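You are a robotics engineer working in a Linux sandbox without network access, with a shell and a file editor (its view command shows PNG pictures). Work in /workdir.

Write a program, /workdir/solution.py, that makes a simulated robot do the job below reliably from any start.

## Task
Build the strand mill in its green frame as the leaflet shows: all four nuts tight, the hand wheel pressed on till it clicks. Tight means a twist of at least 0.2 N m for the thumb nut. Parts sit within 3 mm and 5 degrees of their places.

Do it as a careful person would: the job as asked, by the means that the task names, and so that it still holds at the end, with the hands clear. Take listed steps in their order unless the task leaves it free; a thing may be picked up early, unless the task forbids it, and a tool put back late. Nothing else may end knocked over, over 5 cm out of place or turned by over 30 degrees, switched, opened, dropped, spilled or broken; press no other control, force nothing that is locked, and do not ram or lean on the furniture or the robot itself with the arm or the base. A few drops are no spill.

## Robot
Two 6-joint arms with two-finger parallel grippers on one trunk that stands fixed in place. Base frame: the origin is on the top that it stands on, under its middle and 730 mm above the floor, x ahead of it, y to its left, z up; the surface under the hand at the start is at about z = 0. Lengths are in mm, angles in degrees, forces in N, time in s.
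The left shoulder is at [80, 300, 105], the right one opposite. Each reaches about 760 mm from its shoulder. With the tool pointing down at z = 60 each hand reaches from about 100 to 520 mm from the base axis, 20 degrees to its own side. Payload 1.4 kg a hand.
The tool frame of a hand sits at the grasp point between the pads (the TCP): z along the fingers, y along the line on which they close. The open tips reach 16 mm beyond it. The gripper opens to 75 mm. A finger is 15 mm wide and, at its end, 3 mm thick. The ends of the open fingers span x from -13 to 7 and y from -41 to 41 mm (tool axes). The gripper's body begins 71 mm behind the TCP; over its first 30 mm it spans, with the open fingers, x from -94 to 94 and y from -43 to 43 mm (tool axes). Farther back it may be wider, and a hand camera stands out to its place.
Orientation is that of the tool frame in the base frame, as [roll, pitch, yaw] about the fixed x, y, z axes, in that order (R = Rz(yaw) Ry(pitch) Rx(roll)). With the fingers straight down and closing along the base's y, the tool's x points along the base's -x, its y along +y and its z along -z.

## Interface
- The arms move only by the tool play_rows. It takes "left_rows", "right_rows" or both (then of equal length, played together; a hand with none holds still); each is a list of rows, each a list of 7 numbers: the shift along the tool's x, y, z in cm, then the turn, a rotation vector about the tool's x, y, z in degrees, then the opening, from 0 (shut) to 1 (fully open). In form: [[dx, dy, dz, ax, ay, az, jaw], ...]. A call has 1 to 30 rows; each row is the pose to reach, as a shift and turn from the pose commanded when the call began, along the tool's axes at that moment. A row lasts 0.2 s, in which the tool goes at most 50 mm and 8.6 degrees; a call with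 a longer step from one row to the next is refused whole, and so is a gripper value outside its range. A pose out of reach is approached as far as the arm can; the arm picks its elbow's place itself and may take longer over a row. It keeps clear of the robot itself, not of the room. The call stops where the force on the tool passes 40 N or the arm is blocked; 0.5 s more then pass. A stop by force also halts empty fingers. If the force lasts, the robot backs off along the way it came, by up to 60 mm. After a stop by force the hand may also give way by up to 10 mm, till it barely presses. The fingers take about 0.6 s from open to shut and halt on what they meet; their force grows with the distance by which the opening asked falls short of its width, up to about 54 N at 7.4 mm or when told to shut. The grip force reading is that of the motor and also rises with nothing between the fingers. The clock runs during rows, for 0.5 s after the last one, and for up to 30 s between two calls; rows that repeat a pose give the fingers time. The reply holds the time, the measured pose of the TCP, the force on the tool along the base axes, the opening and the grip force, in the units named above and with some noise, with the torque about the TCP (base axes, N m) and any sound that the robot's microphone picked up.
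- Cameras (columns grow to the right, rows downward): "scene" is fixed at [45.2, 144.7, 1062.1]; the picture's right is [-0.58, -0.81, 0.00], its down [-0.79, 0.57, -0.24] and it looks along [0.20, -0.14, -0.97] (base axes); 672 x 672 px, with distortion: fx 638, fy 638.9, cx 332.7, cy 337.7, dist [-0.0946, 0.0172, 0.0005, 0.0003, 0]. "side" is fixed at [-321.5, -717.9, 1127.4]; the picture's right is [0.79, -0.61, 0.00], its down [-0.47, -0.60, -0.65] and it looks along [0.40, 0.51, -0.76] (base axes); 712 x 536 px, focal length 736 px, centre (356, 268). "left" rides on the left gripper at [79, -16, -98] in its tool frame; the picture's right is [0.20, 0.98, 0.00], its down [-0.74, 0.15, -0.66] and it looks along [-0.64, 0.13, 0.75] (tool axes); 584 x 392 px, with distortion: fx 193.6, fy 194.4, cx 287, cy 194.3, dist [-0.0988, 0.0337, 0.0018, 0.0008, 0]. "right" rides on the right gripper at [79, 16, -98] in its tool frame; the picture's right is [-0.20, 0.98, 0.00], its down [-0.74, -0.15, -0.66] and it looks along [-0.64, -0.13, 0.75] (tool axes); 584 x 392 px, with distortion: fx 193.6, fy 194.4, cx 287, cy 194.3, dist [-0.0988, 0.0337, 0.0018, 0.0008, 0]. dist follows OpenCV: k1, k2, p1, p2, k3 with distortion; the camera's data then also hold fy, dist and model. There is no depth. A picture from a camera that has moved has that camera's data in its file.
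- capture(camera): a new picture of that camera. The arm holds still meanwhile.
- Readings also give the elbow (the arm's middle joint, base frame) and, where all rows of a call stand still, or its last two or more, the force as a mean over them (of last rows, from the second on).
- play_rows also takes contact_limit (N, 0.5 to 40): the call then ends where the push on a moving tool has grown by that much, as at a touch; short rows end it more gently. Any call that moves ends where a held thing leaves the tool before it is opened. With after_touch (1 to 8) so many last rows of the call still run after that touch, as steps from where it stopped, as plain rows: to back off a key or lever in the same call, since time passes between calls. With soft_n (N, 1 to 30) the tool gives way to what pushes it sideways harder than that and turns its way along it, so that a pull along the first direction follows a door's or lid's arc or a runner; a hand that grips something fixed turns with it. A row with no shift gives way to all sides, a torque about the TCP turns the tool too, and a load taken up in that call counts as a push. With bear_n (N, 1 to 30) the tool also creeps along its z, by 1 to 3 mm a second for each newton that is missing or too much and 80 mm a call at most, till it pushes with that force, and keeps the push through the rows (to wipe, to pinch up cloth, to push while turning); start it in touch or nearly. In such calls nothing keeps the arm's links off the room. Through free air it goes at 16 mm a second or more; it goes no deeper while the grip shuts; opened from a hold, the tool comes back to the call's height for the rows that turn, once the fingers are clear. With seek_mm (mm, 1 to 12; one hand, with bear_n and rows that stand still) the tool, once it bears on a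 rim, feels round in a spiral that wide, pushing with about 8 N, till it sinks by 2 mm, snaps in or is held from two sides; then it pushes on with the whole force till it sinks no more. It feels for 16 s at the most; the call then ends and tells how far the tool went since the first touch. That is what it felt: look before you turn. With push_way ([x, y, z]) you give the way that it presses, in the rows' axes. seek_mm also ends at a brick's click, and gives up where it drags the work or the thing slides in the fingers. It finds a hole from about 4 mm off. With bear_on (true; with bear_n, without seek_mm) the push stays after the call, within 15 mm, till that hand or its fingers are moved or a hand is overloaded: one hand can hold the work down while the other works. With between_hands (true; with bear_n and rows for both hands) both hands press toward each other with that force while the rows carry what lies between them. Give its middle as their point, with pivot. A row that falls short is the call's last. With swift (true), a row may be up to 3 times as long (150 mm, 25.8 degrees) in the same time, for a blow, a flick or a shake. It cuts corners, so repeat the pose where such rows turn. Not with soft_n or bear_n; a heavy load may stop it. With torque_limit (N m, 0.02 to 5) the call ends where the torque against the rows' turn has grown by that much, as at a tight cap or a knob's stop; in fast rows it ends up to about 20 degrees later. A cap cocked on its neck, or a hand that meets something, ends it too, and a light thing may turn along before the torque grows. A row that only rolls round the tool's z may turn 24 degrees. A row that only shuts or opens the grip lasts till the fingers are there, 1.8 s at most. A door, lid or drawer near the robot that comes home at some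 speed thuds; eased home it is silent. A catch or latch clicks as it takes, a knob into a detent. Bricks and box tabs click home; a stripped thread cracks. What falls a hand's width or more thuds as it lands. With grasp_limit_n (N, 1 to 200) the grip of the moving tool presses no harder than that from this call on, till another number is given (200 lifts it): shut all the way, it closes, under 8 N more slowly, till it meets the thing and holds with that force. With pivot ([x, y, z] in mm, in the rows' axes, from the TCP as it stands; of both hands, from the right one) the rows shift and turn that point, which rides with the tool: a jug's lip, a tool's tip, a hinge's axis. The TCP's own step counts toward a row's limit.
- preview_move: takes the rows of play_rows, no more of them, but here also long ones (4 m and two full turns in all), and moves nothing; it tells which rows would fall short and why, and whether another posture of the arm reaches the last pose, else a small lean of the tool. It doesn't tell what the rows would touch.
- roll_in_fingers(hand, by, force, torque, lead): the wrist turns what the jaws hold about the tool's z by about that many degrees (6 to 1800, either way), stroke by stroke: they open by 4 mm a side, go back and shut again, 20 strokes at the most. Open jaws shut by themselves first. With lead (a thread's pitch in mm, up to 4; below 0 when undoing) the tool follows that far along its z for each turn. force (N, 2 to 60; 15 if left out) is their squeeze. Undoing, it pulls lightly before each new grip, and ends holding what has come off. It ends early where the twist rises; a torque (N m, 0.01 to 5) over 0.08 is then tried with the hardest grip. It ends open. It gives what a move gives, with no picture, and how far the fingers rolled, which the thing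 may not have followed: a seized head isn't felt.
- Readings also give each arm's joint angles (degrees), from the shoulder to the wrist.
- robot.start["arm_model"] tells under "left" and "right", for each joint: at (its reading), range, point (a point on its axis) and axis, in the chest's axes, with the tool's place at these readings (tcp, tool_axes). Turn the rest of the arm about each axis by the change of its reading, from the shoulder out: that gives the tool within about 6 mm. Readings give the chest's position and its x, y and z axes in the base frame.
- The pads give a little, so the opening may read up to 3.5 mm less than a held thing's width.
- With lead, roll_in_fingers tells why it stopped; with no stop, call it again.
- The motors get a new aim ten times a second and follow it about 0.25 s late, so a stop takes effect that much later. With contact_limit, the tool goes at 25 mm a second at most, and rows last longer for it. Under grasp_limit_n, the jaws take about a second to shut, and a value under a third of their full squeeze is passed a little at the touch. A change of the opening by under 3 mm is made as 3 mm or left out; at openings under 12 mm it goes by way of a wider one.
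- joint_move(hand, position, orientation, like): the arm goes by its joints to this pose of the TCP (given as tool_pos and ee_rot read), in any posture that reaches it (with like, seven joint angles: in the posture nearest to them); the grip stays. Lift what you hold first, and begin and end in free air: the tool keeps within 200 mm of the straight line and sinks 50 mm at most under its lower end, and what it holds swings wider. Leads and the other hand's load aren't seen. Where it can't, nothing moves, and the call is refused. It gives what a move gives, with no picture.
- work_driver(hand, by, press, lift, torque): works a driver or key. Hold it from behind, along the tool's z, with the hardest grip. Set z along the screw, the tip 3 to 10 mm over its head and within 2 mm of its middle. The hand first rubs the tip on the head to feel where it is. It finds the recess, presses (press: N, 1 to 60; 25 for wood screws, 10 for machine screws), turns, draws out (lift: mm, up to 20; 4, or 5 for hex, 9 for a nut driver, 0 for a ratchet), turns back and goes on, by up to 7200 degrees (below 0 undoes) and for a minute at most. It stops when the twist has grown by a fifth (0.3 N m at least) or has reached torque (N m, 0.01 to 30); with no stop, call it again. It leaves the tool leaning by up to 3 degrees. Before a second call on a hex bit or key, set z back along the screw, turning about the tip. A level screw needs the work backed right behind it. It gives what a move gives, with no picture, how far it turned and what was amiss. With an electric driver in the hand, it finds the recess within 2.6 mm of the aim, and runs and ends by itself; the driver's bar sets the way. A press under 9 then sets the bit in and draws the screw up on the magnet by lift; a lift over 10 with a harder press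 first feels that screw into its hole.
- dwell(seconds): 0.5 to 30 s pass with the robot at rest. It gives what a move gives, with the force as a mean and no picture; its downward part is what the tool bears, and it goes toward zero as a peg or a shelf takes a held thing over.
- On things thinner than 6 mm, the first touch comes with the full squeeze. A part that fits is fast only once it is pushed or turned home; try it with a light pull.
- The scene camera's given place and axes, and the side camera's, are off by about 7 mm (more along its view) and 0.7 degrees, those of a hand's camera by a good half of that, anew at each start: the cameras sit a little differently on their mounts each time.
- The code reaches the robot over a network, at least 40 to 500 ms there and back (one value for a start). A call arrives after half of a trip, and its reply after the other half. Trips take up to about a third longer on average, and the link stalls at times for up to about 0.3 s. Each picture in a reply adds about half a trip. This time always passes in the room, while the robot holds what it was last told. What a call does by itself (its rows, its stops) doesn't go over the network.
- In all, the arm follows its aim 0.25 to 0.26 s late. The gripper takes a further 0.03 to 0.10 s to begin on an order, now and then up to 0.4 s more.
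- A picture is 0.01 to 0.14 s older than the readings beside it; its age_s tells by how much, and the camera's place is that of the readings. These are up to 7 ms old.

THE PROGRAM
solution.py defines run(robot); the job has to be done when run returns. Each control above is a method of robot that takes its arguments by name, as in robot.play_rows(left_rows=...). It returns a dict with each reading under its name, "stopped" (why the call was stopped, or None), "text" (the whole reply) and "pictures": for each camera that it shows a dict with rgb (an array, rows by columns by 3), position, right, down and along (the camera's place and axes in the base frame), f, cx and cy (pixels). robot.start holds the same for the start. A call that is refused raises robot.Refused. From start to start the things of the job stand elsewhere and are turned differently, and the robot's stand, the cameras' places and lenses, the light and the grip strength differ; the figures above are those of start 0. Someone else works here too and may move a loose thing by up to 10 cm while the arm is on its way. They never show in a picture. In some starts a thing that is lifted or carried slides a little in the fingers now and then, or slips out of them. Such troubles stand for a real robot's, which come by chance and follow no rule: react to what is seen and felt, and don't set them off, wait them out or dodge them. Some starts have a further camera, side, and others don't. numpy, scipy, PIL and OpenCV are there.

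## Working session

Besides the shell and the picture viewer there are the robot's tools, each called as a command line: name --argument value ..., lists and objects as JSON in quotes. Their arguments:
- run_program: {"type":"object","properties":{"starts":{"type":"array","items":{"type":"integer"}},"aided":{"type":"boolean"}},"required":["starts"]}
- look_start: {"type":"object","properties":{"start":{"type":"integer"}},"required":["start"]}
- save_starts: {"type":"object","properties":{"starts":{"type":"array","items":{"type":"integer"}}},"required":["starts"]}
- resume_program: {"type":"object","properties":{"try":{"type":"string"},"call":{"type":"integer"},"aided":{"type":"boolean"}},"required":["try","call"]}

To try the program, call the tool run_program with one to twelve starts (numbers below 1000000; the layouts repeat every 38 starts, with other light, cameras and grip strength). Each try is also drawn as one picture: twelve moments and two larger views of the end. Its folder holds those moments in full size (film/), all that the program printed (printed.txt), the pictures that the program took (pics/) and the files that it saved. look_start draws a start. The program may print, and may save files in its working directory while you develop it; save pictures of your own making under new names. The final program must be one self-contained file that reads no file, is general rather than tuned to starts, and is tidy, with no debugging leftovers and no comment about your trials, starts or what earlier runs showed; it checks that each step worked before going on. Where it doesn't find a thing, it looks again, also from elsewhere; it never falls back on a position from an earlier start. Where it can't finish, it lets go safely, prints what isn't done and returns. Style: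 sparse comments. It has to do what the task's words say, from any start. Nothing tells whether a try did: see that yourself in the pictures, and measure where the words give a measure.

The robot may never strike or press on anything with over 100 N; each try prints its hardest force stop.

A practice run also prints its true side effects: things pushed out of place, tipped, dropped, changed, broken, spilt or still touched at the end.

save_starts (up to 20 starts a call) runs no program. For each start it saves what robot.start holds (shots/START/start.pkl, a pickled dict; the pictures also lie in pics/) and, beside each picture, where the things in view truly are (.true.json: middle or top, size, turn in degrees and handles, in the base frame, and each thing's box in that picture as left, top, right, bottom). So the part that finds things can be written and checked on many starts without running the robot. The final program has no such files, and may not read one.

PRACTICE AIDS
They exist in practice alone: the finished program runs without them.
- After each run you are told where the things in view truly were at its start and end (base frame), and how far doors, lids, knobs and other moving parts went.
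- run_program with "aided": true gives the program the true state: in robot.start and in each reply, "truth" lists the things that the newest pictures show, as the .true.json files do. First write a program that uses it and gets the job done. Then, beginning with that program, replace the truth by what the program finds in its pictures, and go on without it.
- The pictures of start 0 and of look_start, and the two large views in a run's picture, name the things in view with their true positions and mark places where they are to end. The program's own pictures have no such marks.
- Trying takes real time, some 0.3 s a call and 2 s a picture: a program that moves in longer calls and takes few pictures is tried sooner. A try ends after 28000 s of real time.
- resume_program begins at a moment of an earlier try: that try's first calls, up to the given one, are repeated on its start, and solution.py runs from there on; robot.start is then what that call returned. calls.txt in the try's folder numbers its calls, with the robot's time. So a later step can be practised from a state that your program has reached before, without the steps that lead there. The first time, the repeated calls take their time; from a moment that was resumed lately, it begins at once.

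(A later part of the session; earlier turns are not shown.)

```bash
cd /workdir/dev; cp -r /workdir/dev /workdir/dev_bak7 2>/dev/null; cat geo.py see.py parts.py
```

```text
import contextlib
import itertools
from functools import cached_property

import cv2
import numpy as np
from scipy.sparse.csgraph import dijkstra
from scipy.spatial import ConvexHull
from scipy.spatial.transform import Rotation

# ---------------------------------------------------------------- poses (mm, degrees)

EX, EY, EZ = np.eye(3)
DOWN = np.diag([-1.0, 1.0, -1.0])
inv = np.linalg.inv
norm = np.linalg.norm


def rot(v):
    return Rotation.from_rotvec(v, degrees=True).as_matrix()


def rotvec(R):
    return Rotation.from_matrix(R[..., :3, :3]).as_rotvec(degrees=True)


def pose(p=(0, 0, 0), R=None):
    T = np.eye(4)
    T[:3, 3] = p
    if R is not None:
        T[:3, :3] = R
    return T


def flat(x, y, z=0.0, yaw=0.0):
    return pose((x, y, z), rot(EZ * yaw))


def twist(x):
    T = np.tile(np.eye(4), x.shape[:-1] + (1, 1))
    T[..., :3, :3], T[..., :3, 3] = rot(x[..., 3:]), x[..., :3]
    return T


def untwist(T):
    return np.concatenate([T[..., :3, 3], rotvec(T)], -1)


def carry(T, p):
    return np.asarray(p) @ T[..., :3, :3].swapaxes(-1, -2) + (T[:3, 3] if T.ndim == 2 else T[..., None, :3, 3])


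def shifted(T, d):
    return pose(d) @ T


def heading(T):
    return np.degrees(np.arctan2(T[1, 0], T[0, 0]))


def unit(v):
    return v / np.maximum(norm(v, axis=-1, keepdims=True), 1e-9)


def ramp(x, a, b):
    return np.clip((x - a) / (b - a), 0, 1)


# ---------------------------------------------------------------- shapes

class Solid:
    """A convex solid, less any convex cuts."""

    def __init__(self, points, paint, bevel=0.0, cuts=()):
        self.points = np.asarray(points, float)
        self.paint, self.bevel, self.cuts = paint, bevel, cuts
        hull = ConvexHull(self.points)
        planes = np.unique(hull.equations.round(6), axis=0)
        self.normals, self.offsets = planes[:, :3], -planes[:, 3]
        self.middle = (self.points.min(0) + self.points.max(0)) / 2
        self.radius = norm(self.points - self.middle, axis=1).max()
        edges = []
        for i, around in enumerate(hull.neighbors):
            for k, j in enumerate(around):
                n, m = hull.equations[i, :3], hull.equations[j, :3]
                if j > i and n @ m < 0.99999:
                    edges.append([*self.points[np.delete(hull.simplices[i], k)], n, m])
        self.edges = np.array(edges)

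    def span(self, eye, rays):
        slope = rays @ self.normals.T
        slope[np.abs(slope) < 1e-9] = 1e-9
        t = (self.offsets - self.normals @ eye) / slope
        near, far = np.where(slope < 0, t, -1e9), np.where(slope > 0, t, 1e9)
        return near.max(1), far.min(1), self.normals[near.argmax(1)], self.normals[far.argmin(1)]

    def hit(self, eye, rays):
        near, far, normal, _ = self.span(eye, rays)
        spans = [cut.span(eye, rays) for cut in self.cuts]
        for enter, leave, _, wall in spans * min(2, len(spans)):
            inside = (enter <= near + 1e-4) & (leave > near)
            near, normal = np.where(inside, leave, near), np.where(inside[:, None], -wall, normal)
        return np.where((near < far - 1e-3) & (near > 0), near, np.inf), normal


def prism(outline, lo, hi, paint=None, axis=2, **more):
    points = np.array([[a, b, c] for a, b in outline for c in (lo, hi)])
    return Solid(points[:, ([2, 0, 1], [0, 2, 1], [0, 1, 2])[axis]], paint, **more)


def box(xs, ys, zs, paint=None, **more):
    return prism([(x, y) for x in xs for y in ys], *zs, paint, **more)


def ring(a, b, r, sides=24, phase=0.0):
    angles = np.radians(phase + np.arange(sides) * 360 / sides)
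    return np.c_[a + r * np.cos(angles), b + r * np.sin(angles)]


def pm(x):
    return -x, x


def wire(solids, spacing):
    """Points along the edges of solids."""
    points = np.vstack([np.linspace(a, b, int(norm(b - a) / spacing) + 2) for s in solids for a, b, _, _ in s.edges])
    return points[np.unique(np.round(points / spacing * 2), axis=0, return_index=True)[1]]

# ---------------------------------------------------------------- pictures

PAINTS = ("green", "brass", "black", "steel", "red", "blue", "brown", "wood", "finger")


def likeness(rgb):
    """How much each colour (scaled so that the table is 1) looks like each paint."""
    logs = np.log(rgb + 0.04)
    u, v = logs[..., 0] - logs[..., 1], logs[..., 2] - logs[..., 1]
    light, strength, hue = rgb.mean(-1), np.hypot(u, v), np.degrees(np.arctan2(-v, u))

    def tint(middle, width, faint, full):
        return ramp(strength, faint, full) * ramp(np.abs((hue - middle + 180) % 360 - 180), width + 5, width - 5)

    grey = ramp(np.hypot(u, v - 0.03), 0.3, 0.15)
    dark = grey * ramp(light, 0.62, 0.42)
    brass = np.maximum(tint(80, 20, 0.25, 0.5), tint(90, 16, 0.13, 0.2) * ramp(light, 1.02, 1.12))
    return np.stack([tint(160, 38, 0.11, 0.22), brass, dark, grey * ramp(light, 0.15, 0.3),
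                     tint(8, 18, 0.3, 0.55), tint(-120, 28, 0.18, 0.35), tint(40, 14, 0.15, 0.28),
                     tint(59, 16, 0.13, 0.24), dark], -1)


def edge_field(image):
    """The direction of the edge at each pixel as a doubled angle, with a strength of up to 1."""
    down, across = np.gradient(np.log(cv2.GaussianBlur(image, (0, 0), 0.9) + 0.1), axis=(0, 1))
    field = (across + 1j * down) ** 2
    field /= np.abs(field) + 0.02 ** 2
    return np.dstack([field.real, field.imag]).astype(np.float32)


class Shot:
    """A picture with its lens; self.T is the camera's pose as far as it is known."""

    def __init__(self, picture):
        axes = np.column_stack([picture[k] for k in ("right", "down", "along")])
        u, _, vt = np.linalg.svd(axes)
        self.T = pose(picture["position"], u @ vt)
        self.focal = np.array([picture["f"], picture.get("fy", picture["f"])])
        self.centre = np.array([picture["cx"], picture["cy"]]) - 0.5
        self.dist = np.array(picture.get("dist", np.zeros(5)), float)
        rgb = np.asarray(picture["rgb"], np.float32)
        self.size = np.array(rgb.shape[1::-1])
        some = rgb[::4, ::4].reshape(-1, 3) + 1
        pale = some[some.min(1) > 0.7 * some.max(1)]
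        pale = pale[pale[:, 1] >= 0.55 * np.percentile(pale[:, 1], 90)]
        self.rgb = rgb / np.median(pale, axis=0)
        self.hidden = np.zeros(rgb.shape[:2], bool)

    @cached_property
    def masks(self):
        return dict(zip(PAINTS, likeness(cv2.GaussianBlur(self.rgb, (0, 0), 0.6)).astype(np.float32).transpose(2, 0, 1)))

    @cached_property
    def edges(self):
        return edge_field(self.rgb.mean(2))

    def pixels(self, p):
        """Pixels of points given in the camera's axes."""
        xy = p[..., :2] / np.maximum(p[..., 2:], 1e-3)
        xy = xy * np.minimum(1, 2.2 / np.maximum(norm(xy, axis=-1, keepdims=True), 1e-9))
        x, y = xy[..., 0], xy[..., 1]
        k1, k2, p1, p2, k3 = self.dist
        r = x * x + y * y
        bent = np.stack([x * k + 2 * p1 * x * y + p2 * (r + 2 * x * x),
                         y * k + p1 * (r + 2 * y * y) + 2 * p2 * x * y], -1)
        return bent * self.focal + self.centre

    def project(self, p):
        return self.pixels(carry(inv(self.T), p))

    def rays(self, uv):
        """Unit rays, in the camera's axes, through pixels."""
        uv = np.asarray(uv, float)
        ray = np.concatenate([(uv - self.centre) / self.focal, np.ones_like(uv[..., :1])], -1)
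        for _ in range(12):
            ray[..., :2] += 0.8 * (uv - self.pixels(ray)) / self.focal
        return unit(ray)

    def on_plane(self, uv, z):
        ray = self.rays(uv) @ self.T[:3, :3].T
        return self.T[:3, 3] + ray * (z - self.T[2, 3]) / np.minimum(ray[..., 2:], -1e-3)

    def shows(self, uv, margin=3):
        return ((uv >= margin) & (uv <= self.size - 1 - margin)).all(-1)

    def colours(self, uv, image=None):
        uv = np.asarray(uv, np.float32)
        image = self.rgb if image is None else image
        if not uv.size:
            return np.zeros(uv.shape[:-1] + image.shape[2:])
        grid = uv.reshape(len(uv), -1, 2)
        out = cv2.remap(image, grid[..., 0], grid[..., 1], cv2.INTER_CUBIC, borderMode=cv2.BORDER_REPLICATE)
        return np.maximum(out, 0).reshape(uv.shape[:-1] + image.shape[2:])


def cast(scene, rays):
    """Depth, normal, paint and item that unit rays meet in a scene of (solids, pose in the camera)."""
    depth, normal = np.full(len(rays), np.inf), np.zeros((len(rays), 3))
    paint, item = np.full(len(rays), -1), np.full(len(rays), -1)
    for i, (solids, T) in enumerate(scene):
        eye, local = inv(T)[:3, 3], rays @ T[:3, :3]
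        for solid in solids:
            to = solid.middle - eye
            near = np.flatnonzero(to @ to - (local @ to) ** 2 < solid.radius ** 2)
            if len(near):
                t, n = solid.hit(eye, local[near])
                closer = t < depth[near]
                k = near[closer]
                depth[k], normal[k] = t[closer], n[closer] @ T[:3, :3].T
                paint[k], item[k] = PAINTS.index(solid.paint), i
    return depth, normal, paint, item


class Outline:
    """Points along the edges of one item of a scene that a shot should show."""

    def __init__(self, shot, scene, index, spacing=2.5):
        solids, T = scene[index]
        eye = inv(T)[:3, 3]
        parts = [(s, s.bevel, 1) for s in solids] + [(c, 0.0, -1) for s in solids for c in s.cuts]
        a, b, n, m = np.concatenate([s.edges for s, _, _ in parts]).transpose(1, 0, 2)
        bevel, sign, source = np.concatenate([[(r, g, i)] * len(s.edges) for i, (s, r, g) in enumerate(parts)]).T
        facing_n, facing_m = ((eye - a) * n).sum(1) > 0, ((eye - a) * m).sum(1) > 0
        rim, sharp = facing_n != facing_m, (n * m).sum(1) < 0.8
        wanted = np.where(sign > 0, rim | sharp & facing_n, sharp)
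        length = norm(b - a, axis=1) * shot.focal[0] / np.maximum(norm((a + b) / 2 - eye, axis=1), 30)
        count = np.ceil(length / spacing).astype(int) * wanted
        e = np.repeat(np.arange(len(a)), count)
        share = (np.arange(len(e)) - (np.cumsum(count) - count)[e] + 0.5) / count[e]
        p, along = a[e] + (b - a)[e] * share[:, None], unit(b - a)[e]
        seen = shot.shows(shot.pixels(carry(T, p))) & (carry(T, p)[:, 2] > 12)
        e, p, along = e[seen], p[seen], along[seen]
        across = unit(np.cross(along, p - eye))
        across *= np.where((across * (n + m)[e]).sum(1) < 0, -1, 1)[:, None]
        far = norm(p - eye, axis=1)
        pixel = (far / shot.focal[0])[:, None]
        rays = np.concatenate([unit(carry(T, p + across * d)) for d in (-0.003, 0.003, -2 * pixel, 2 * pixel)])
        depth, normal, paint, item = (x.reshape(4, len(p), *x.shape[1:]) for x in cast(scene, rays))
        depth = np.minimum(depth, 1e4)
        real = (np.abs(depth[:2].min(0) - far) < 0.5) & (
            (np.abs(depth[0] - depth[1]) > 1) | ((normal[0] * normal[1]).sum(1) < 0.8) | (paint[0] != paint[1]))
        real &= (paint[0] == paint[2]) & (paint[1] == paint[3])
        inset = bevel[e] * rim[e] * sharp[e] * (np.abs((across * n[e]).sum(1)) + np.abs((across * m[e]).sum(1)) - 1)
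        self.points = (p - across * np.maximum(inset, 0)[:, None])[real]
        self.along, self.across, self.paints = along[real], across[real], paint[:2, real].T
        self.weight = np.minimum(1, length[e] / count[e] / spacing * 1.3)[real]
        self.edge, self.share, self.source = e[real], share[seen][real], source[e][real].astype(int)
        self.rim = (np.abs(depth[0] - depth[1]) > 1)[real]

    def match(self, shot, T, reach):
        """Looks across each point, so many pixels either way, for the edge in the picture."""
        uv = shot.pixels(carry(T, self.points))
        tangent = unit(shot.pixels(carry(T, self.points + 0.05 * self.along)) - uv)
        normal = tangent[:, ::-1] * (1, -1)
        normal *= np.sign(((shot.pixels(carry(T, self.points + 0.05 * self.across)) - uv) * normal).sum(1))[:, None]
        steps = np.arange(-2 * reach - 4, 2 * reach + 5) / 2
        line = uv[:, None] + steps[:, None] * normal[:, None]
        strip = sum(shot.colours(line + k * tangent[:, None]) for k in (-0.8, 0, 0.8)) / 3
        light = strip ** 2.2
        slope = norm(light[:, 4:-2] - light[:, 2:-4], axis=2)
        like = likeness(strip)
        rows = np.arange(len(uv))
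        sides = []
        for side, part in enumerate((np.s_[:-8], np.s_[8:])):
            own, other = self.paints[:, side], self.paints[:, 1 - side]
            sides.append(np.where((own >= 0)[:, None], like[rows, part, own], 1 - 0.7 * like[rows, part, other]))
        left, mid, right = slope[:, :-2], slope[:, 1:-1], slope[:, 2:]
        contrast = norm(strip[:, 5:-3] - strip[:, 3:-5], axis=2) / (0.25 + strip[:, 4:-4].mean(2))
        score = ((mid >= left) & (mid > right)) * np.sqrt(contrast) * sides[0] * sides[1]
        score *= np.exp(-(steps[4:-4] / reach) ** 2) * shot.shows(line[:, 4:-4])
        k = score.argmax(1)
        left, mid, right = left[rows, k], mid[rows, k], right[rows, k]
        offset = steps[4:-4][k] + np.clip(0.25 * (left - right) / np.minimum(left - 2 * mid + right, -1e-6), -0.25, 0.25)
        self.found, self.normal = uv + offset[:, None] * normal, normal
        fitting = (sides[0] * sides[1])[rows, k]
        bare = (self.paints.min(1) < 0) & (self.paints.max(1) == PAINTS.index("steel"))
        fitting = np.where(bare, np.minimum(1, 2.5 * fitting), fitting)
        self.trust = ramp(contrast[rows, k], 0.04, np.where(bare, 0.17, 0.25)) * fitting * (score[rows, k] > 0)
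        self.trust *= self.weight * np.where(self.paints[:, 0] == self.paints[:, 1], 0.3, 1)

    def miss(self, shot, T):
        return ((shot.pixels(carry(T, self.points)) - self.found) * self.normal).sum(1)

    def slopes(self, shot, T):
        """How the misses change with a twist of the item."""
        p = carry(T, self.points)
        uv = shot.pixels(p)
        grad = np.stack([((shot.pixels(p + 0.01 * d) - uv) * self.normal).sum(1) / 0.01 for d in T[:3, :3].T], 1)
        return np.c_[grad, np.radians(np.cross(self.points, grad))]


def adjoint(T):
    """Maps a twist in T's axes to the axes that T is given in."""
    R = T[:3, :3]
    return np.block([[R, np.radians(np.cross(T[:3, 3], R.T).T)], [np.zeros((3, 3)), R]])


def spread(mm, degrees):
    return np.diag(np.r_[np.ones(3) * mm, np.ones(3) * degrees])


class Fit:
    """Lays one item of a scene onto the edges of a shot; doubt's columns are the twists that it may take."""

    def __init__(self, shot, scene, index, doubt, reaches=(4, 2, 2), mean=None):
        scene = list(scene)
        solids, T = scene[index]
        mean = T if mean is None else mean
        z = np.linalg.lstsq(doubt, untwist(inv(mean) @ T), rcond=None)[0]
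        self.info, self.score, self.count, self.agree = np.zeros((6, 6)), 0.0, 0.0, 0.0
        for reach in reaches:
            scene[index] = solids, T
            self.outline = edge = Outline(shot, scene, index, max(2.5, reach / 2) if len(solids) > 8 else 1.5)
            if len(edge.points) < 8:
                break
            edge.match(shot, T, reach)
            for scale in np.array([1, 0.6, 0.35, 0.25]) * reach:
                miss, J = edge.miss(shot, T), edge.slopes(shot, T)
                weight = edge.trust / (1 + (miss / scale) ** 2) ** 2 / (0.3 * reach) ** 2
                self.info = J.T @ (J * weight[:, None])
                z -= np.linalg.solve(doubt.T @ self.info @ doubt + np.eye(len(z)), doubt.T @ J.T @ (weight * miss) + z)
                T = mean @ twist(doubt @ z)
            self.count = (edge.trust * np.exp(-(edge.miss(shot, T) / 0.7) ** 2)).sum()
            self.agree = self.count / (edge.trust.sum() + 3)
            self.score = self.count / (edge.weight * np.where(edge.paints[:, 0] == edge.paints[:, 1], 0.1, 1)).sum()
        self.T, self.surprise = T, norm(z)


def outline_of(shot, solid, T):
    """A solid's silhouette as a polygon in eighths of a pixel."""
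    p = carry(T, solid.points)
    if p[:, 2].max() < 10:
        return None
    if solid.radius > 0.12 * p[:, 2].min():
        p = carry(T, np.linspace(solid.edges[:, 0], solid.edges[:, 1], 5).reshape(-1, 3))
    return cv2.convexHull((shot.pixels(p[p[:, 2] > 5]) * 8).astype(np.int32))


def silhouette(shot, scene, grow=0):
    mask = np.zeros(shot.hidden.shape, np.uint8)
    for solids, T in scene:
        for polygon in (outline_of(shot, solid, T) for solid in solids):
            if polygon is not None:
                cv2.fillConvexPoly(mask, polygon, 1, shift=3)
    return cv2.dilate(mask, np.ones((2 * grow + 1,) * 2, np.uint8)) > 0


def cover(shot, solids, T, reach):
    """Turns a pose about the lens till the solids cover their paints (bare steel: their edges) best.
    Gives the gain, the share met and the pose."""
    drawn = [(s, outline_of(shot, s, T)) for s in sorted(solids, key=lambda s: carry(T, s.middle)[2] - s.middle[2], reverse=True)]
    if T[2, 3] < 25 or any(polygon is None for _, polygon in drawn):
        return 0.0, 0.0, T
    corners = np.vstack([polygon for _, polygon in drawn])[:, 0] // 8
    lo, hi = np.maximum(corners.min(0) - 5, 0), np.minimum(corners.max(0) + 6, shot.size)
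    if (hi - lo).min() < 8:
        return 0.0, 0.0, T
    labels = np.zeros((hi - lo)[::-1], np.uint8)
    for solid, polygon in drawn:
        cv2.fillConvexPoly(labels, (polygon - lo * 8).astype(np.int32), PAINTS.index(solid.paint) + 1, shift=3)
    around = cv2.dilate(labels, np.ones((9, 9), np.uint8)) > cv2.dilate(labels, np.ones((3, 3), np.uint8)) * 16
    start, stop = np.maximum(lo - reach, 0), np.minimum(hi + reach, shot.size)
    window = np.s_[start[1]:stop[1], start[0]:stop[0]]
    gain, area, seen = 0.0, 1, ~shot.hidden[window]
    paints = {s.paint for s in solids} - {"steel"}
    for paint in paints:
        inside = labels == PAINTS.index(paint) + 1
        mask = shot.masks[paint][window]
        gain += cv2.matchTemplate((2 * mask - 1) * seen, inside.astype(np.float32), cv2.TM_CCORR)
        gain -= cv2.matchTemplate(mask * seen, around.astype(np.float32), cv2.TM_CCORR) / 2
        area += inside.sum()
    if not paints:
        for cut in solids[0].cuts:
            cv2.fillConvexPoly(labels, (outline_of(shot, cut, T) - lo * 8).astype(np.int32), 0, shift=3)
        edges = edge_field(1 + 0.2 * (labels > 0))
        grey = cv2.matchTemplate(shot.masks["steel"][window], np.float32(labels > 0), cv2.TM_CCORR) / ((labels > 0).sum() + 1)
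        gain = cv2.matchTemplate(shot.edges[window] * seen[..., None], edges, cv2.TM_CCORR) * ramp(grey, 0.2, 0.7)
        area += (edges ** 2).sum()
    _, best, _, at = cv2.minMaxLoc(gain)
    old, new = shot.rays([(lo + hi) / 2, (lo + hi) / 2 + start + at - lo])
    return best, best / area, pose(R=rot(np.degrees(np.cross(old, new)))) @ T

# ---------------------------------------------------------------- the kit, in the mill's axes:
# x from the guide's pocket toward the towers, y along the rollers (the wheel is at -y), z up

TOWER_Y, STUD_X, SLOT_Z, POST_Z, STUD_Z, POCKET_X = 45.0, 26.0, 45.3, 128.3, 147.2, -58.0
SHAFT_END = -78.5
TIP, PAD = 16.0, 6.0


def frame_shape():
    solids = [box((-74.8, 49.8), pm(79.8), (0.6, 11.2), "green", bevel=1.5),
              box((-68, -48), pm(27), (11.2, 31.9), "green", bevel=1.5, cuts=[box((-61.6, -54.4), pm(20.6), (16, 31.9))])]
    for s in (-1, 1):
        ys = s * 39, s * 51
        solids.append(box(pm(37), ys, (11.2, SLOT_Z), "green", bevel=1.5))
        for t in (-1, 1):
            solids += [box((t * 10.3, t * 37), ys, (SLOT_Z, POST_Z), "green", bevel=1.5),
                       prism(ring(t * STUD_X, s * TOWER_Y, 2.9, 16), POST_Z, STUD_Z, "steel"),
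                       prism(ring(t * 50.5 - 12.5, s * 68, 6.7, 6), 11.2, 15.9, "steel")]
    return solids


def block_shape(height, paint, grooves):
    cuts = [box((s * 9.9, s * 14.4), pm(6.42), pm(height / 2)) for s in (-1, 1)]
    cuts += [prism([(x, s * (height / 2 + z)) for x, z in ring(0, 0, 5.5, 20) if z < 1e-6], *pm(9.35), axis=1)
             for s in grooves]
    return [box(pm(14.4), pm(9.35), pm(height / 2), paint, bevel=0.4, cuts=cuts)]


def roller_shape(paint, end):
    return [prism(ring(0, 0, 15, 32), -34, 34, paint, axis=1, bevel=0.5),
            prism(ring(0, 0, 5), end, 56.5, "steel", axis=1, bevel=0.8)]


def bore(x, y, r, lo, hi, axis=2):
    return prism(ring(x, y, r, 16), lo, hi, axis=axis)


FRAME = frame_shape()
CRADLE = [box(pm(55), pm(60), (0, 6), "wood")] + [
    box(pm(52), (s * 42, s * 50), (6, 26), "wood", cuts=[box((x - 6, x + 6), (s * 42, s * 50), (20, 26)) for x in pm(32)])
    for s in (-1, 1)]
RACK = [box(pm(29), pm(52), (0, 4.6), "wood")] + [box((s * 12, s * 18), pm(50), (4.6, 14), "wood") for s in (-1, 1)]
STAND = [box(pm(16), pm(36), (0, 19.8), "wood", bevel=1)]


def turns(axis, count):
    return np.array([pose(R=rot(axis * 360 * k / count)) for k in range(count)])


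def product(a, b):
    return (a[:, None] @ b).reshape(-1, 4, 4)


class Kind:
    """A sort of part: its shape, the turns that leave it the same, how it can lie and how it can be pinched."""

    def __init__(self, name, solids, same, rests, pinches, mass=0.0):
        self.name, self.solids, self.same, self.mass = name, solids, same, mass
        self.paint = solids[0].paint
        self.corners = np.vstack([s.points for s in solids])
        self.size = norm(self.corners, axis=1).max()
        self.rests = [pose(EZ * -(self.corners @ rot(v).T)[:, 2].min(), rot(v)) for v in rests]
        grasps, widths, costs = [], [], []
        for axis, width, spot, cost in pinches:
            along = EY if axis[2] else EZ
            start = np.column_stack([np.cross(axis, along), axis, along])
            for angle in np.arange(0, 360, 7.5):
                R = rot(axis * angle) @ start
                grasps.append(pose(np.array(spot) - (TIP - PAD) * R[:, 2], R))
                widths.append(width)
                costs.append(cost)
        self.grasps, self.widths, self.costs = np.array(grasps), np.array(widths), np.array(costs)

    def yaws(self, rest, step):
        """The headings that make a difference to a part that lies so."""
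        up = rest[2, :3]
        return range(0, 360 // (self.same[:, :3, :3] @ up @ up > 0.999).sum(), step)

    def turnover(self, A, B):
        """The angle between the ways up of two poses of the part."""
        return np.degrees(np.arccos(np.clip(((A @ self.same)[:, 2, :3] @ B[2, :3]).max(), -1, 1)))

    def apart(self, A, B):
        """Distance and angle between two poses of the part."""
        return norm(A[:3, 3] - B[:3, 3]), norm(rotvec(inv(A) @ B @ self.same), axis=1).min()


def block_pinches(height, ends):
    return [(EY, 18.8, (0, 0, s * (height / 2 - depth)), 0.0) for s in ends for depth in (4, 7)] + [
        (EY, 18.8, (0, 0, 0), 0.5), (EX, 29, (0, 0, 0), 6.0), (EZ, height, (0, 0, 0), 6.0)]


HALF_X, HALF_Y, HALF_Z = (turns(axis, 2) for axis in np.eye(3))
UPRIGHT, OVER, ON_X, ON_Y = (0, 0, 0), (0, 180, 0), (0, 90, 0), (90, 0, 0)
BRASS = Kind("brass block", block_shape(26, "brass", (1,)), HALF_Z, (UPRIGHT, OVER, ON_X, ON_Y),
             block_pinches(26, (1, -1)), 0.09)
SPACER = Kind("spacer block", block_shape(31, "black", (1, -1)), product(HALF_Z, HALF_Y), (UPRIGHT, ON_X, ON_Y),
              block_pinches(31, (1,)))
STEEL = Kind("steel roller", roller_shape("steel", SHAFT_END), turns(EY, 36), (UPRIGHT,),
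             [(s * EX, 30, (0, y, 0), abs(y) / 10) for s in (1, -1) for y in (0, -10, 10)], 0.4)
RED = Kind("red roller", roller_shape("red", -56.5), product(turns(EY, 36), HALF_Z), (UPRIGHT,),
           [(EX, 30, (0, y, 0), abs(y) / 10) for y in (0, -10, 10)], 0.12)
BAR = Kind("clamp bar", [box(pm(38), pm(9), pm(4), "steel", bevel=0.5, cuts=[bore(x, 0, 3.9, -4, 4) for x in pm(STUD_X)])],
           product(HALF_Z, HALF_Y), (UPRIGHT, ON_Y),
           [(EY, 18, (0, 0, 3), 0.0), (EY, 18, (7, 0, 3), 4.0), (EY, 18, (0, 0, 5.5), 4.0), (EZ, 8, (0, 4, 0), 6.0)], 0.08)
NUT = Kind("thumb nut", [prism(ring(0, 0, 13, 12, 15), -3, 8, "black", cuts=[bore(0, 0, 3.3, -3, 8)]),
                         prism(ring(0, 0, 7, 16), -8, -3, "black", cuts=[bore(0, 0, 3.3, -8, -3)])],
           turns(EZ, 24), (UPRIGHT, (42, 0, 0), ON_Y, OVER), [(EY, 25.1, (0, 0, z), cost) for z, cost in ((2, 0.0), (-1.5, 5.0))])
WHEEL = Kind("hand wheel", [prism(ring(0, 0, 27, 40), -7.5, 7.5, "brown", bevel=1.7),
                            prism(ring(0, 0, 11), -24.5, -7.5, "brown", bevel=1.9, cuts=[bore(0, 0, 5, -24.5, -7.5)])],
             turns(EZ, 36), (UPRIGHT, (46, 0, 0), ON_Y, OVER), [(EY, 54, (0, 0, 0), 0.0), (EY, 22, (0, 0, -18), 12.0)])
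GUIDE = Kind("strand guide", [box(pm(3), pm(20), pm(41), "blue", bevel=0.5,
                                  cuts=[bore(y, 30, 2.25, -3, 3, axis=0) for y in (-12, 0, 12)])],
             HALF_Z, (ON_X, ON_Y), [(EY, 40, (x, 0, z), x) for x in (0, 4.5, 6.5) for z in (32, 20)]
             + [(EX, 6, (0, 0, 30), 1.0), (EX, 6, (0, 10, 20), 6.0)])
```

```bash
cd /workdir/dev; cat chain.py room.py find.py
```

```text
# ---------------------------------------------------------------- the arm's geometry, from the foot of its first axis

LINKS = ((0, 0, 0), (20, 0, 105), (0, 0, 264), (245.05, 0, 59.9), (0, 0, -74), (0, 0, 0))
AXES = (2, 1, 1, 1, 0, 2)
FLANGE = pose((-44, 0, -166.3), DOWN)
LOWEST = np.array([-140, -55, -62, -178, -88, -118])
HIGHEST = np.array([140, 118, 85, -2, 88, 118])
STIFFNESS = np.array([2.5, 3.5, 3.5, 0.22, 0.165, 0.165])  # N m a degree
MASSES = ((1, (0, 0, 132), 1.4), (2, (122, 0, 30), 1.0), (3, (0, 0, -37), 0.45), (4, (0, 0, -20), 0.4),
          (5, (0, 0, -66), 0.7))


def chain(q):
    """Poses of the six links and the tool, for any array of joint angles."""
    q = np.radians(q)
    T, out = np.eye(4), []
    for j, (link, axis) in enumerate(zip(LINKS, AXES)):
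        step = np.tile(pose(link), q.shape[:-1] + (1, 1))
        a, b = (axis + 1) % 3, (axis + 2) % 3
        step[..., a, a] = step[..., b, b] = np.cos(q[..., j])
        step[..., b, a] = np.sin(q[..., j])
        step[..., a, b] = -step[..., b, a]
        T = T @ step
        out.append(T)
    return np.stack(out + [T @ FLANGE], -3)


def joints(T):
    """Joint angles for any array of tool poses; beyond reach the elbow's angle is out of its range."""
    wrist = T @ inv(FLANGE)
    x, y, z = (wrist[..., k, 3] for k in range(3))
    swing = np.arctan2(y, x)
    c, s = np.cos(swing)[..., None], np.sin(swing)[..., None]
    ahead, side = c * wrist[..., 0, :3] + s * wrist[..., 1, :3], c * wrist[..., 1, :3] - s * wrist[..., 0, :3]
    pitch = np.arctan2(ahead[..., 2], wrist[..., 2, 2])
    pitch = np.where(pitch > 2, pitch - 2 * np.pi, pitch)
    r = np.hypot(x, y) - LINKS[4][2] * np.sin(pitch) - LINKS[1][0]
    h = z - LINKS[4][2] * np.cos(pitch) - LINKS[1][2]
    upper, fore = LINKS[2][2], norm(LINKS[3])
    bend = np.arccos(np.clip((r * r + h * h - upper ** 2 - fore ** 2) / (2 * upper * fore), -1, 1))
    shoulder = np.arctan2(r, h) - np.arctan2(fore * np.sin(bend), upper + fore * np.cos(bend))
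    elbow = bend - np.arctan2(LINKS[3][0], LINKS[3][2])
    return np.degrees(np.stack([swing, shoulder, elbow, pitch - shoulder - elbow, -np.arcsin(np.clip(side[..., 2], -1, 1)),
                                np.arctan2(side[..., 0], side[..., 1])], -1))


def leeway(q):
    return np.minimum(q - LOWEST, HIGHEST - q).min(-1)


def levers(q, way):
    """Torque on each joint, in N m, for each newton that the hand pushes along a way (in the foot's axes)."""
    links = chain(q)
    axes = np.stack([links[..., j, :3, axis] for j, axis in enumerate(AXES)], -2)
    return np.cross(axes, links[..., 6:, :3, 3] - links[..., :6, :3, 3]) @ way / 1000


def gravity(q, load):
    """Torque of the arm's weight and its load on each joint, in N m."""
    links = chain(q)
    torque = np.zeros(np.shape(q))
    for link, at, mass in MASSES + ((6, (0, 0, 0), load),):
        centre = links[..., link, :3, :] @ (*at, 1)
        for j in range(min(link + 1, 6)):
            moment = np.cross(centre - links[..., j, :3, 3], -0.00981 * mass * EZ)
            torque[..., j] += (moment * links[..., j, :3, AXES[j]]).sum(-1)
    return torque


def finger_shape(side):
    levels = [[(6.3, 0, 16.6), (-6.4, 0, 16.6), (5.3, 3.4, 16.6), (-5.4, 3.4, 16.6)]]
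    for z, front, back, ridge, thick in ((-3, 8.2, -27, 0.8, 9.5), (-25, 4.2, -46.5, 3.9, 15.7),
                                         (-52, 4.7, -75, 2.6, 28.4), (-66, 4.7, -90, 2.6, 32)):
        y = 0.063 * (15 - z)
        levels.append([(front, y, z), (back, y, z), (ridge, thick, z), (back + 3, y + 3, z)])
    return [Solid(np.array(a + b) * (1, side, 1), "finger") for a, b in zip(levels, levels[1:])]


FINGERS = {side: finger_shape(side) for side in (-1, 1)}
PALM = [box((-94, 5), pm(45), (-101, -65), "finger")]
WRIST = [prism(ring(-44, 0, 31, 8), -135, -101, "finger"), box((-15, 80), pm(14), (-134, -114), "finger"),
         box((70, 100), pm(30), (-124, -88), "finger")]
SIGHT_LINE = [Solid([(x, y, z) for x, w, z in ((75, 16, -92), (20, 3, -10), (19, 3, -12)) for y in pm(w)], "finger")]
LIMBS = ([prism(ring(5, 0, 50, 8), 0, 140, "finger")],
         [box(pm(34), pm(42), (-30, 298), "finger")],
         [box((-35, 90), pm(45), (-35, 95), "finger"), box((90, 280), pm(36), (25, 95), "finger")],
         [box((-35, 92), pm(36), (-108, 0), "finger")],
         [box(pm(34), pm(34), (-40, 34), "finger")])
FOOT = [box(pm(38), pm(102), (0, 12), "finger"), box(pm(40), pm(42), (0, 70), "finger")]
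MAST = [prism(ring(0, 0, 50, 12), 0, 65, "finger"), prism(ring(0, 0, 36, 8), 65, 120, "finger"),
        Solid([(x + dx, y, z) for x, y in ring(0, 0, 28, 8) for dx, z in ((5, 100), (-160, 560))], "finger")]


def hand_scene(T, gap):
    return [(FINGERS[side], T @ pose(EY * side * gap / 2)) for side in (-1, 1)] + [(PALM, T)]

# ---------------------------------------------------------------- keeping clear

class Hull:
    """Convex solids as planes, corners and points along their edges."""

    def __init__(self, solids, spacing=8):
        self.planes = [np.c_[s.normals, -s.offsets].astype(np.float32) for s in solids]
        self.corners = np.vstack([s.points for s in solids])
        self.lo, self.hi = self.corners.min(0), self.corners.max(0)
        self.wires = {fine: wire(solids, spacing * (1 if fine else 2.5)) for fine in (False, True)}

    def distance(self, points, horizon):
        """For each set of points, how near it comes."""
        flatted = points.reshape(-1, 3)
        near = np.flatnonzero(((flatted > self.lo - horizon) & (flatted < self.hi + horizon)).all(1))
        out = np.full(len(flatted), horizon, np.float32)
        if len(near):
            lifted = np.vstack([flatted[near].T, np.ones(len(near))]).astype(np.float32)
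            out[near] = np.minimum(np.min([(planes @ lifted).max(0) for planes in self.planes], 0), horizon)
        return out.reshape(points.shape[:-1]).min(-1)


# The wall behind the table, the window sill, and the neighbouring tables' things.
BEYOND = [[box((385, 600), pm(900), (0, 900))], [box((320, 600), (500, 900), (0, 300))]] + [
    [box(pm(600), (s * 740, s * 900), (0, 240))] for s in (-1, 1)]
HULLS = {}


def hull(solids):
    if id(solids) not in HULLS:
        HULLS[id(solids)] = solids, Hull(solids, 4 if solids in FINGERS.values() else 20 if solids in LIMBS else 8)
    return HULLS[id(solids)][1]


class Room:
    """The table and a list of (solids, pose, room to leave) as obstacles. Care, from 1 down, scales the room that the
    arm wants, and how much wider than a part the fingers open."""
    HORIZON = 24

    def __init__(self, items, floor=0.0, care=1.0):
        self.floor, self.care, self.play = floor, care, 3 + 13 * care
        self.items = [(hull(solids), inv(T), pad) for solids, T, pad in items]
        corners = [carry(T, hull(solids).corners) for solids, T, _ in items]
        self.corners = corners
        self.lo = np.array([c.min(0) - pad for c, (_, _, pad) in zip(corners, items)])
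        self.hi = np.array([c.max(0) + pad for c, (_, _, pad) in zip(corners, items)])

    def distance(self, solids, poses, fine=True, want=0):
        """How much room, over what it wants, a body has in each pose."""
        body, horizon = hull(solids), self.HORIZON + want
        cloud = carry(poses, body.wires[fine])
        out = np.minimum(cloud[..., 2].min(1) - self.floor, horizon)
        lo, hi = cloud.min(1)[:, None] - horizon, cloud.max(1)[:, None] + horizon
        near = ((self.lo < hi) & (self.hi > lo)).all(2)
        for k in np.flatnonzero(near.any(0)):
            (other, into, pad), rows = self.items[k], near[:, k]
            out[rows] = np.min([out[rows], other.distance(carry(into, cloud[rows]), horizon + pad) - pad,
                                body.distance(carry(inv(poses[rows]), self.corners[k]), horizon + pad) - pad], 0)
        return out - want

    def clearance(self, arm, tools, gap, held=None, fine=True, enough=-np.inf):
        """The room that the arm has at each tool pose; held is (solids, pose in the tool)."""
        tools = np.reshape(tools, (-1, 4, 4))
        links = arm.foot @ chain(joints(inv(arm.foot) @ tools))
        bodies = [(PALM, tools, 3), (WRIST, tools, 6)]
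        bodies += [(FINGERS[side], tools @ pose(EY * side * gap / 2), 0) for side in (-1, 1)]
        bodies += [(LIMBS[k], links[:, k], 10) for k in (3, 2)] + ([(held[0], tools @ held[1], 0)] if held else [])
        room = np.full(len(tools), float(self.HORIZON))
        for solids, poses, want in bodies:
            room = np.minimum(room, self.distance(solids, poses, fine, want * self.care))
            if np.any(room < enough):
                return room
        return np.minimum(room, arm.own_room(arm.solve(tools, rough=True), gap))

# ---------------------------------------------------------------- finding things that stand on the table

ASKEW = 14.0
SHEET_LEAN = pose(R=rot(EY * 28))
LEAFLET = [prism([(-6, 0), (195, 0), (195, 30), (150, 272), (136, 272)], -213, 213, "steel", axis=1)]


def placed(solids, T):
    return [Solid(carry(T, s.points), s.paint, s.bevel, placed(s.cuts, T)) for s in solids]


class Holder:
    """A wooden holder with the parts that lie on it at first."""

    def __init__(self, solids, paint, height, parts, span):
        self.solids, self.paint, self.height, self.parts, self.span = solids, paint, height, parts, span
        self.full = solids + [s for kind, T in parts for s in placed(kind.solids, T)]


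HOLDERS = (Holder(CRADLE, "red", 25, [(STEEL, pose((-32, 0, 25))), (RED, pose((32, 0, 25)))], 360),
           Holder(STAND, "blue", 55, [(GUIDE, pose((0, 0, 46)))], 180),
           Holder(RACK, "wood", 10, [(BAR, pose((0, y, 18))) for y in pm(29)], 180))


def blobs(shot, paint, z, least, most, allowed):
    """Middles, on the plane z, of patches of a paint that are between so many mm thick; the thickest first."""
    mask = ((shot.masks[paint] > 0.4) & ~shot.hidden).astype(np.uint8)
    mask = cv2.morphologyEx(mask, cv2.MORPH_CLOSE, np.ones((3, 3), np.uint8))
    depth = cv2.GaussianBlur(cv2.distanceTransform(mask, cv2.DIST_L2, 5), (0, 0), 1)
    rows, columns = np.nonzero((depth == cv2.dilate(depth, np.ones((7, 7)))) & (depth > 1.2))
    points = shot.on_plane(np.c_[columns, rows], z)
    thick = depth[rows, columns] * carry(inv(shot.T), points)[:, 2] / shot.focal[0]
    out = []
    for k in np.argsort(-thick):
        if least < thick[k] < most and allowed(points[k]) and all(norm(points[k] - p) > 14 for p in out):
            out.append(points[k])
    return out


def table_doubt(T, mm=12, degrees=10, loose=1.0):
    """The twists of a thing that stands on the table, or that may be so much looser in its height and tilt."""
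    upright = pose(R=T[:3, :3].T)
    return adjoint(upright) @ np.diag([mm, mm, min(2 * loose, 8), 0.5 * loose, 0.5 * loose, degrees])


def guesses(shot, solids, rest, point, yaws, reach, middle=(0, 0, 0)):
    """Level poses near the ray to a point, as (gain, share, pose), by how well they cover their paints."""
    view = inv(shot.T)
    point = shot.on_plane(shot.project(point), carry(rest, middle)[2])
    pixels = int(reach * shot.focal[0] / max(carry(view, point)[2], 40)) + 2
    for yaw in yaws:
        T = flat(*point[:2], 0, yaw) @ flat(-middle[0], -middle[1]) @ rest
        gain, share, moved = cover(shot, solids, view @ T, pixels)
        anchor = carry(T, middle)
        yield gain, share, shifted(T, shot.on_plane(shot.pixels(carry(moved, middle)), anchor[2]) - anchor)


def settle_on(shot, solids, T, reaches, others=(), loose=1.0):
    """Fits a thing that stands level, or lies askew; the fit gets its pose and a merit."""
    fit = Fit(shot, [(solids, inv(shot.T) @ T)] + list(others), 0, table_doubt(T, loose=loose), reaches)
    fit.place, fit.askew = shot.T @ fit.T, loose == ASKEW
    if not fit.askew:
        spot = shot.on_plane(shot.pixels(fit.T[:3, 3]), T[2, 3])
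        fit.place = pose(spot, rot(EZ * rotvec(fit.place @ inv(T))[2]) @ T[:3, :3])
    fit.gain, fit.share, _ = cover(shot, solids, fit.T, 0)
    fit.merit = fit.count * (1 - 0.12 / max(fit.score, 0.12)) * ramp(fit.share, 0, 0.15)
    return fit


def best_fit(shot, solids, rest, points, yaws, reach, tries=3, others=(), loose=1.0, middle=(0, 0, 0)):
    starts = []
    for _, share, T in sorted((g for p in points for g in guesses(shot, solids, rest, p, yaws, reach, middle)),
                              key=lambda g: -g[0]):
        if share > 0.05 and len(starts) < tries and all(
                norm(T[:3, 3] - S[:3, 3]) > 25 or 20 < norm(rotvec(T @ inv(S))) % 180 < 160 or yaws[-1] > 180
                and norm(rotvec(T @ inv(S))) > 20 for S in starts):
            starts.append(T)
    if solids is STEEL.solids:  # its bright stripe may pass for an edge
        starts += [T @ pose(EX * x) for T in starts[:2] for x in pm(7)]
    near = starts and shot.focal[0] > 0.7 * norm(starts[0][:3, 3] - shot.T[:3, 3])
    reaches = (6, 4, 3, 2) if near or len(solids) > 2 else (3, 2, 2)
    fits = [settle_on(shot, solids, T, (8,) * (loose == ASKEW) + reaches, others, loose) for T in starts]
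    return max(fits, key=lambda f: f.merit, default=None)


def leaflet_merit(shot, places):
    """The leaflet shows as three rows of four pictures with clear gutters; places are rows of x, y and heading."""
    marks = carry(SHEET_LEAN, [(0, y + dy, z + dz) for y in (-151, -50, 50, 151) for z in (36, 124, 212)
                               for dy, dz in ((0, 0), (-46, 5), (46, 5), (0, 45))])
    light = cv2.GaussianBlur(shot.rgb.mean(2), (0, 0), 1.5)
    paper = cv2.morphologyEx(light, cv2.MORPH_CLOSE, np.ones((51, 51), np.uint8))
    ink = cv2.GaussianBlur(np.clip(1 - light / (paper + 0.01), 0, 0.4), (0, 0), 2.5)
    out = []
    for part in np.array_split(places, len(places) // 2000 + 1):
        c, s = np.cos(np.radians(part[:, 2:])), np.sin(np.radians(part[:, 2:]))
        p = np.stack([part[:, :1] + c * marks[:, 0] - s * marks[:, 1], part[:, 1:2] + s * marks[:, 0] + c * marks[:, 1],
                      marks[:, 2] + 0 * c], -1)
        uv = shot.project(p)
        column, row = np.clip(uv.round().astype(int), 0, shot.size - 1).transpose(2, 0, 1)
        seen = (shot.shows(uv) & ~shot.hidden[row, column]).reshape(len(p), 12, 4)
        dark = ink[row, column].reshape(len(p), 12, 4)
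        gutter = (dark * seen)[..., 1:].sum(2) / np.maximum(seen[..., 1:].sum(2), 1)
        out.append((np.clip(dark[..., 0] - gutter - 0.08, -0.12, 0.12) * seen[..., 0] * (seen.sum(2) > 2)).sum(1))
    return np.concatenate(out)


def find_leaflet(shots):
    places = np.mgrid[70:330:12, -330:330:12, -28:29:7].reshape(3, -1).T.astype(float)
    places = places[np.argsort(-sum(leaflet_merit(shot, places) for shot in shots))[:20]]
    places = (places[:, None] + np.mgrid[-8:9:4, -8:9:4, -4:5:2].reshape(3, -1).T).reshape(-1, 3)
    merits = sum(leaflet_merit(shot, places) for shot in shots)
    x, y, yaw = places[merits.argmax()]
    return flat(x, y, 0, yaw), merits.max()


def find_holder(shot, holder, allowed):
    points = blobs(shot, holder.paint, holder.height, 2.5, 36, allowed)
    middle = next((s.middle for s in holder.full if s.paint == holder.paint and holder.paint != "wood"), np.zeros(3))
    return best_fit(shot, holder.full, np.eye(4), points[:8], range(0, holder.span, 15), 35, middle=middle, loose=2)


# For each paint: the height and least and most thickness of its patches, and the paints that look like it.
PATCHES = {"brass": (13, 4, 22, ("wood", "brown")), "black": (12, 5, 22, ("steel",)), "brown": (25, 10, 36, ("wood", "brass")),
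           "red": (15, 7, 22, ()), "blue": (5, 8, 28, ()), "steel": (8, 0, 0, PAINTS)}


def busy_spots(shot, z, allowed, count=14):
    """Places on the plane z with the most edges round them that nothing known accounts for."""
    busy = cv2.GaussianBlur(norm(shot.edges, axis=2) ** 3 * ~shot.hidden, (0, 0), 8)
    rows, columns = np.nonzero((busy == cv2.dilate(busy, np.ones((9, 9)))) & (busy > 0.04))
    out = []
    for point in shot.on_plane(np.c_[columns, rows], z)[np.argsort(-busy[rows, columns])]:
        if len(out) < count and allowed(point) and all(norm(point - p) > 30 for p in out):
            out.append(point)
    return out


def unchanged(shot, earlier):
    """Where two shots of a fixed camera both show the same, for some way round."""
    change = np.abs(cv2.GaussianBlur(shot.rgb - earlier.rgb, (0, 0), 1)).max(2) > 0.1
    return cv2.dilate(np.uint8(change | shot.hidden | earlier.hidden), np.ones((13, 13), np.uint8)) == 0


def ribs(shot, T):
    """Evidence, for or against, of a groove in the upper face of a standing brass block, given in the camera."""
    eye, across = unit(inv(T)[:3, 3]), np.arange(-6.5, 7)
    points = np.array([(x, y, 13 * np.sign(eye[2])) for x in across for y in range(-4, 5, 2)])
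    light = np.log(shot.colours(shot.pixels(carry(T, points)).reshape(-1, 5, 2)).mean((1, 2)) + 0.05)
    ripple = np.std(light - np.polyval(np.polyfit(across, light, 1), across))
    return np.clip(np.log(ripple / 0.058 + 0.01), -2, 2) * ramp(abs(eye[2]), 0.2, 0.5)


def weigh(shot, fit, kind, odds):
    fit.kind, fit.odds, fit.merit = kind, odds, fit.merit * odds
    if kind is BRASS and abs(fit.place[2, 2]) > 0.9:
        fit.merit *= np.exp(0.6 * min(0, ribs(shot, fit.T) * fit.place[2, 2]))
    return fit


def plausible(fit, astray):
    if fit.kind.paint == "steel":
        return fit.score > 0.17 and fit.share > 0.35
    return fit.score > (0.2 if fit.kind is BRASS else 0.35 if fit.kind is WHEEL else 0.42 if astray else 0.6) and fit.share > 0.12


def identify(shot, kinds, point, reach, things, tumbled=False, hunches=()):
    """Fits of the part at a point among known things, the likeliest first."""
    fits, others = [], [(solids, inv(shot.T) @ T) for solids, T in things]
    room = Room([(solids, T, 0.0) for solids, T in things])
    nearest = min(hull(solids).distance(carry(inv(T), point)[None], 200) for solids, T in things)
    for kind in kinds:
        usual = 2 if kind is BRASS else 1
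        ways = [(rest, 1.0, 1.0 if k < usual else 0.6 if kind is BAR else 0.85) for k, rest in enumerate(kind.rests) if tumbled or k < usual]
        if tumbled and nearest < kind.size + 5:
            ways += [(shifted(rest, EZ * 11), ASKEW, odds ** 3 * 0.85) for rest, _, odds in ways]
        for rest, loose, odds in ways:
            fit = best_fit(shot, kind.solids, rest, [point], kind.yaws(rest, 15 if kind.size < 35 else 10), reach, 4, others, loose)
            if fit:
                gap = room.distance(kind.solids, fit.place[None])[0]
                fits.append((kind, odds * (1 - 0.6 * tumbled * (ramp(gap, 3, 7) + ramp(gap, -1.5, -3))), fit))
        for T in (T for other, T in hunches if other is kind):
            if norm(np.cross(T[:3, 3] - shot.T[:3, 3], unit(point - shot.T[:3, 3]))) < reach + kind.size:
                T = shot.T @ cover(shot, kind.solids, inv(shot.T) @ T, 8)[2]
                fits.append((kind, 0.95, settle_on(shot, kind.solids, T, (6, 4, 3, 2), others, ASKEW)))
    for kind, odds, fit in fits:
        weigh(shot, fit, kind, odds)
    return sorted((fit for _, _, fit in fits), key=lambda f: -f.merit)
```

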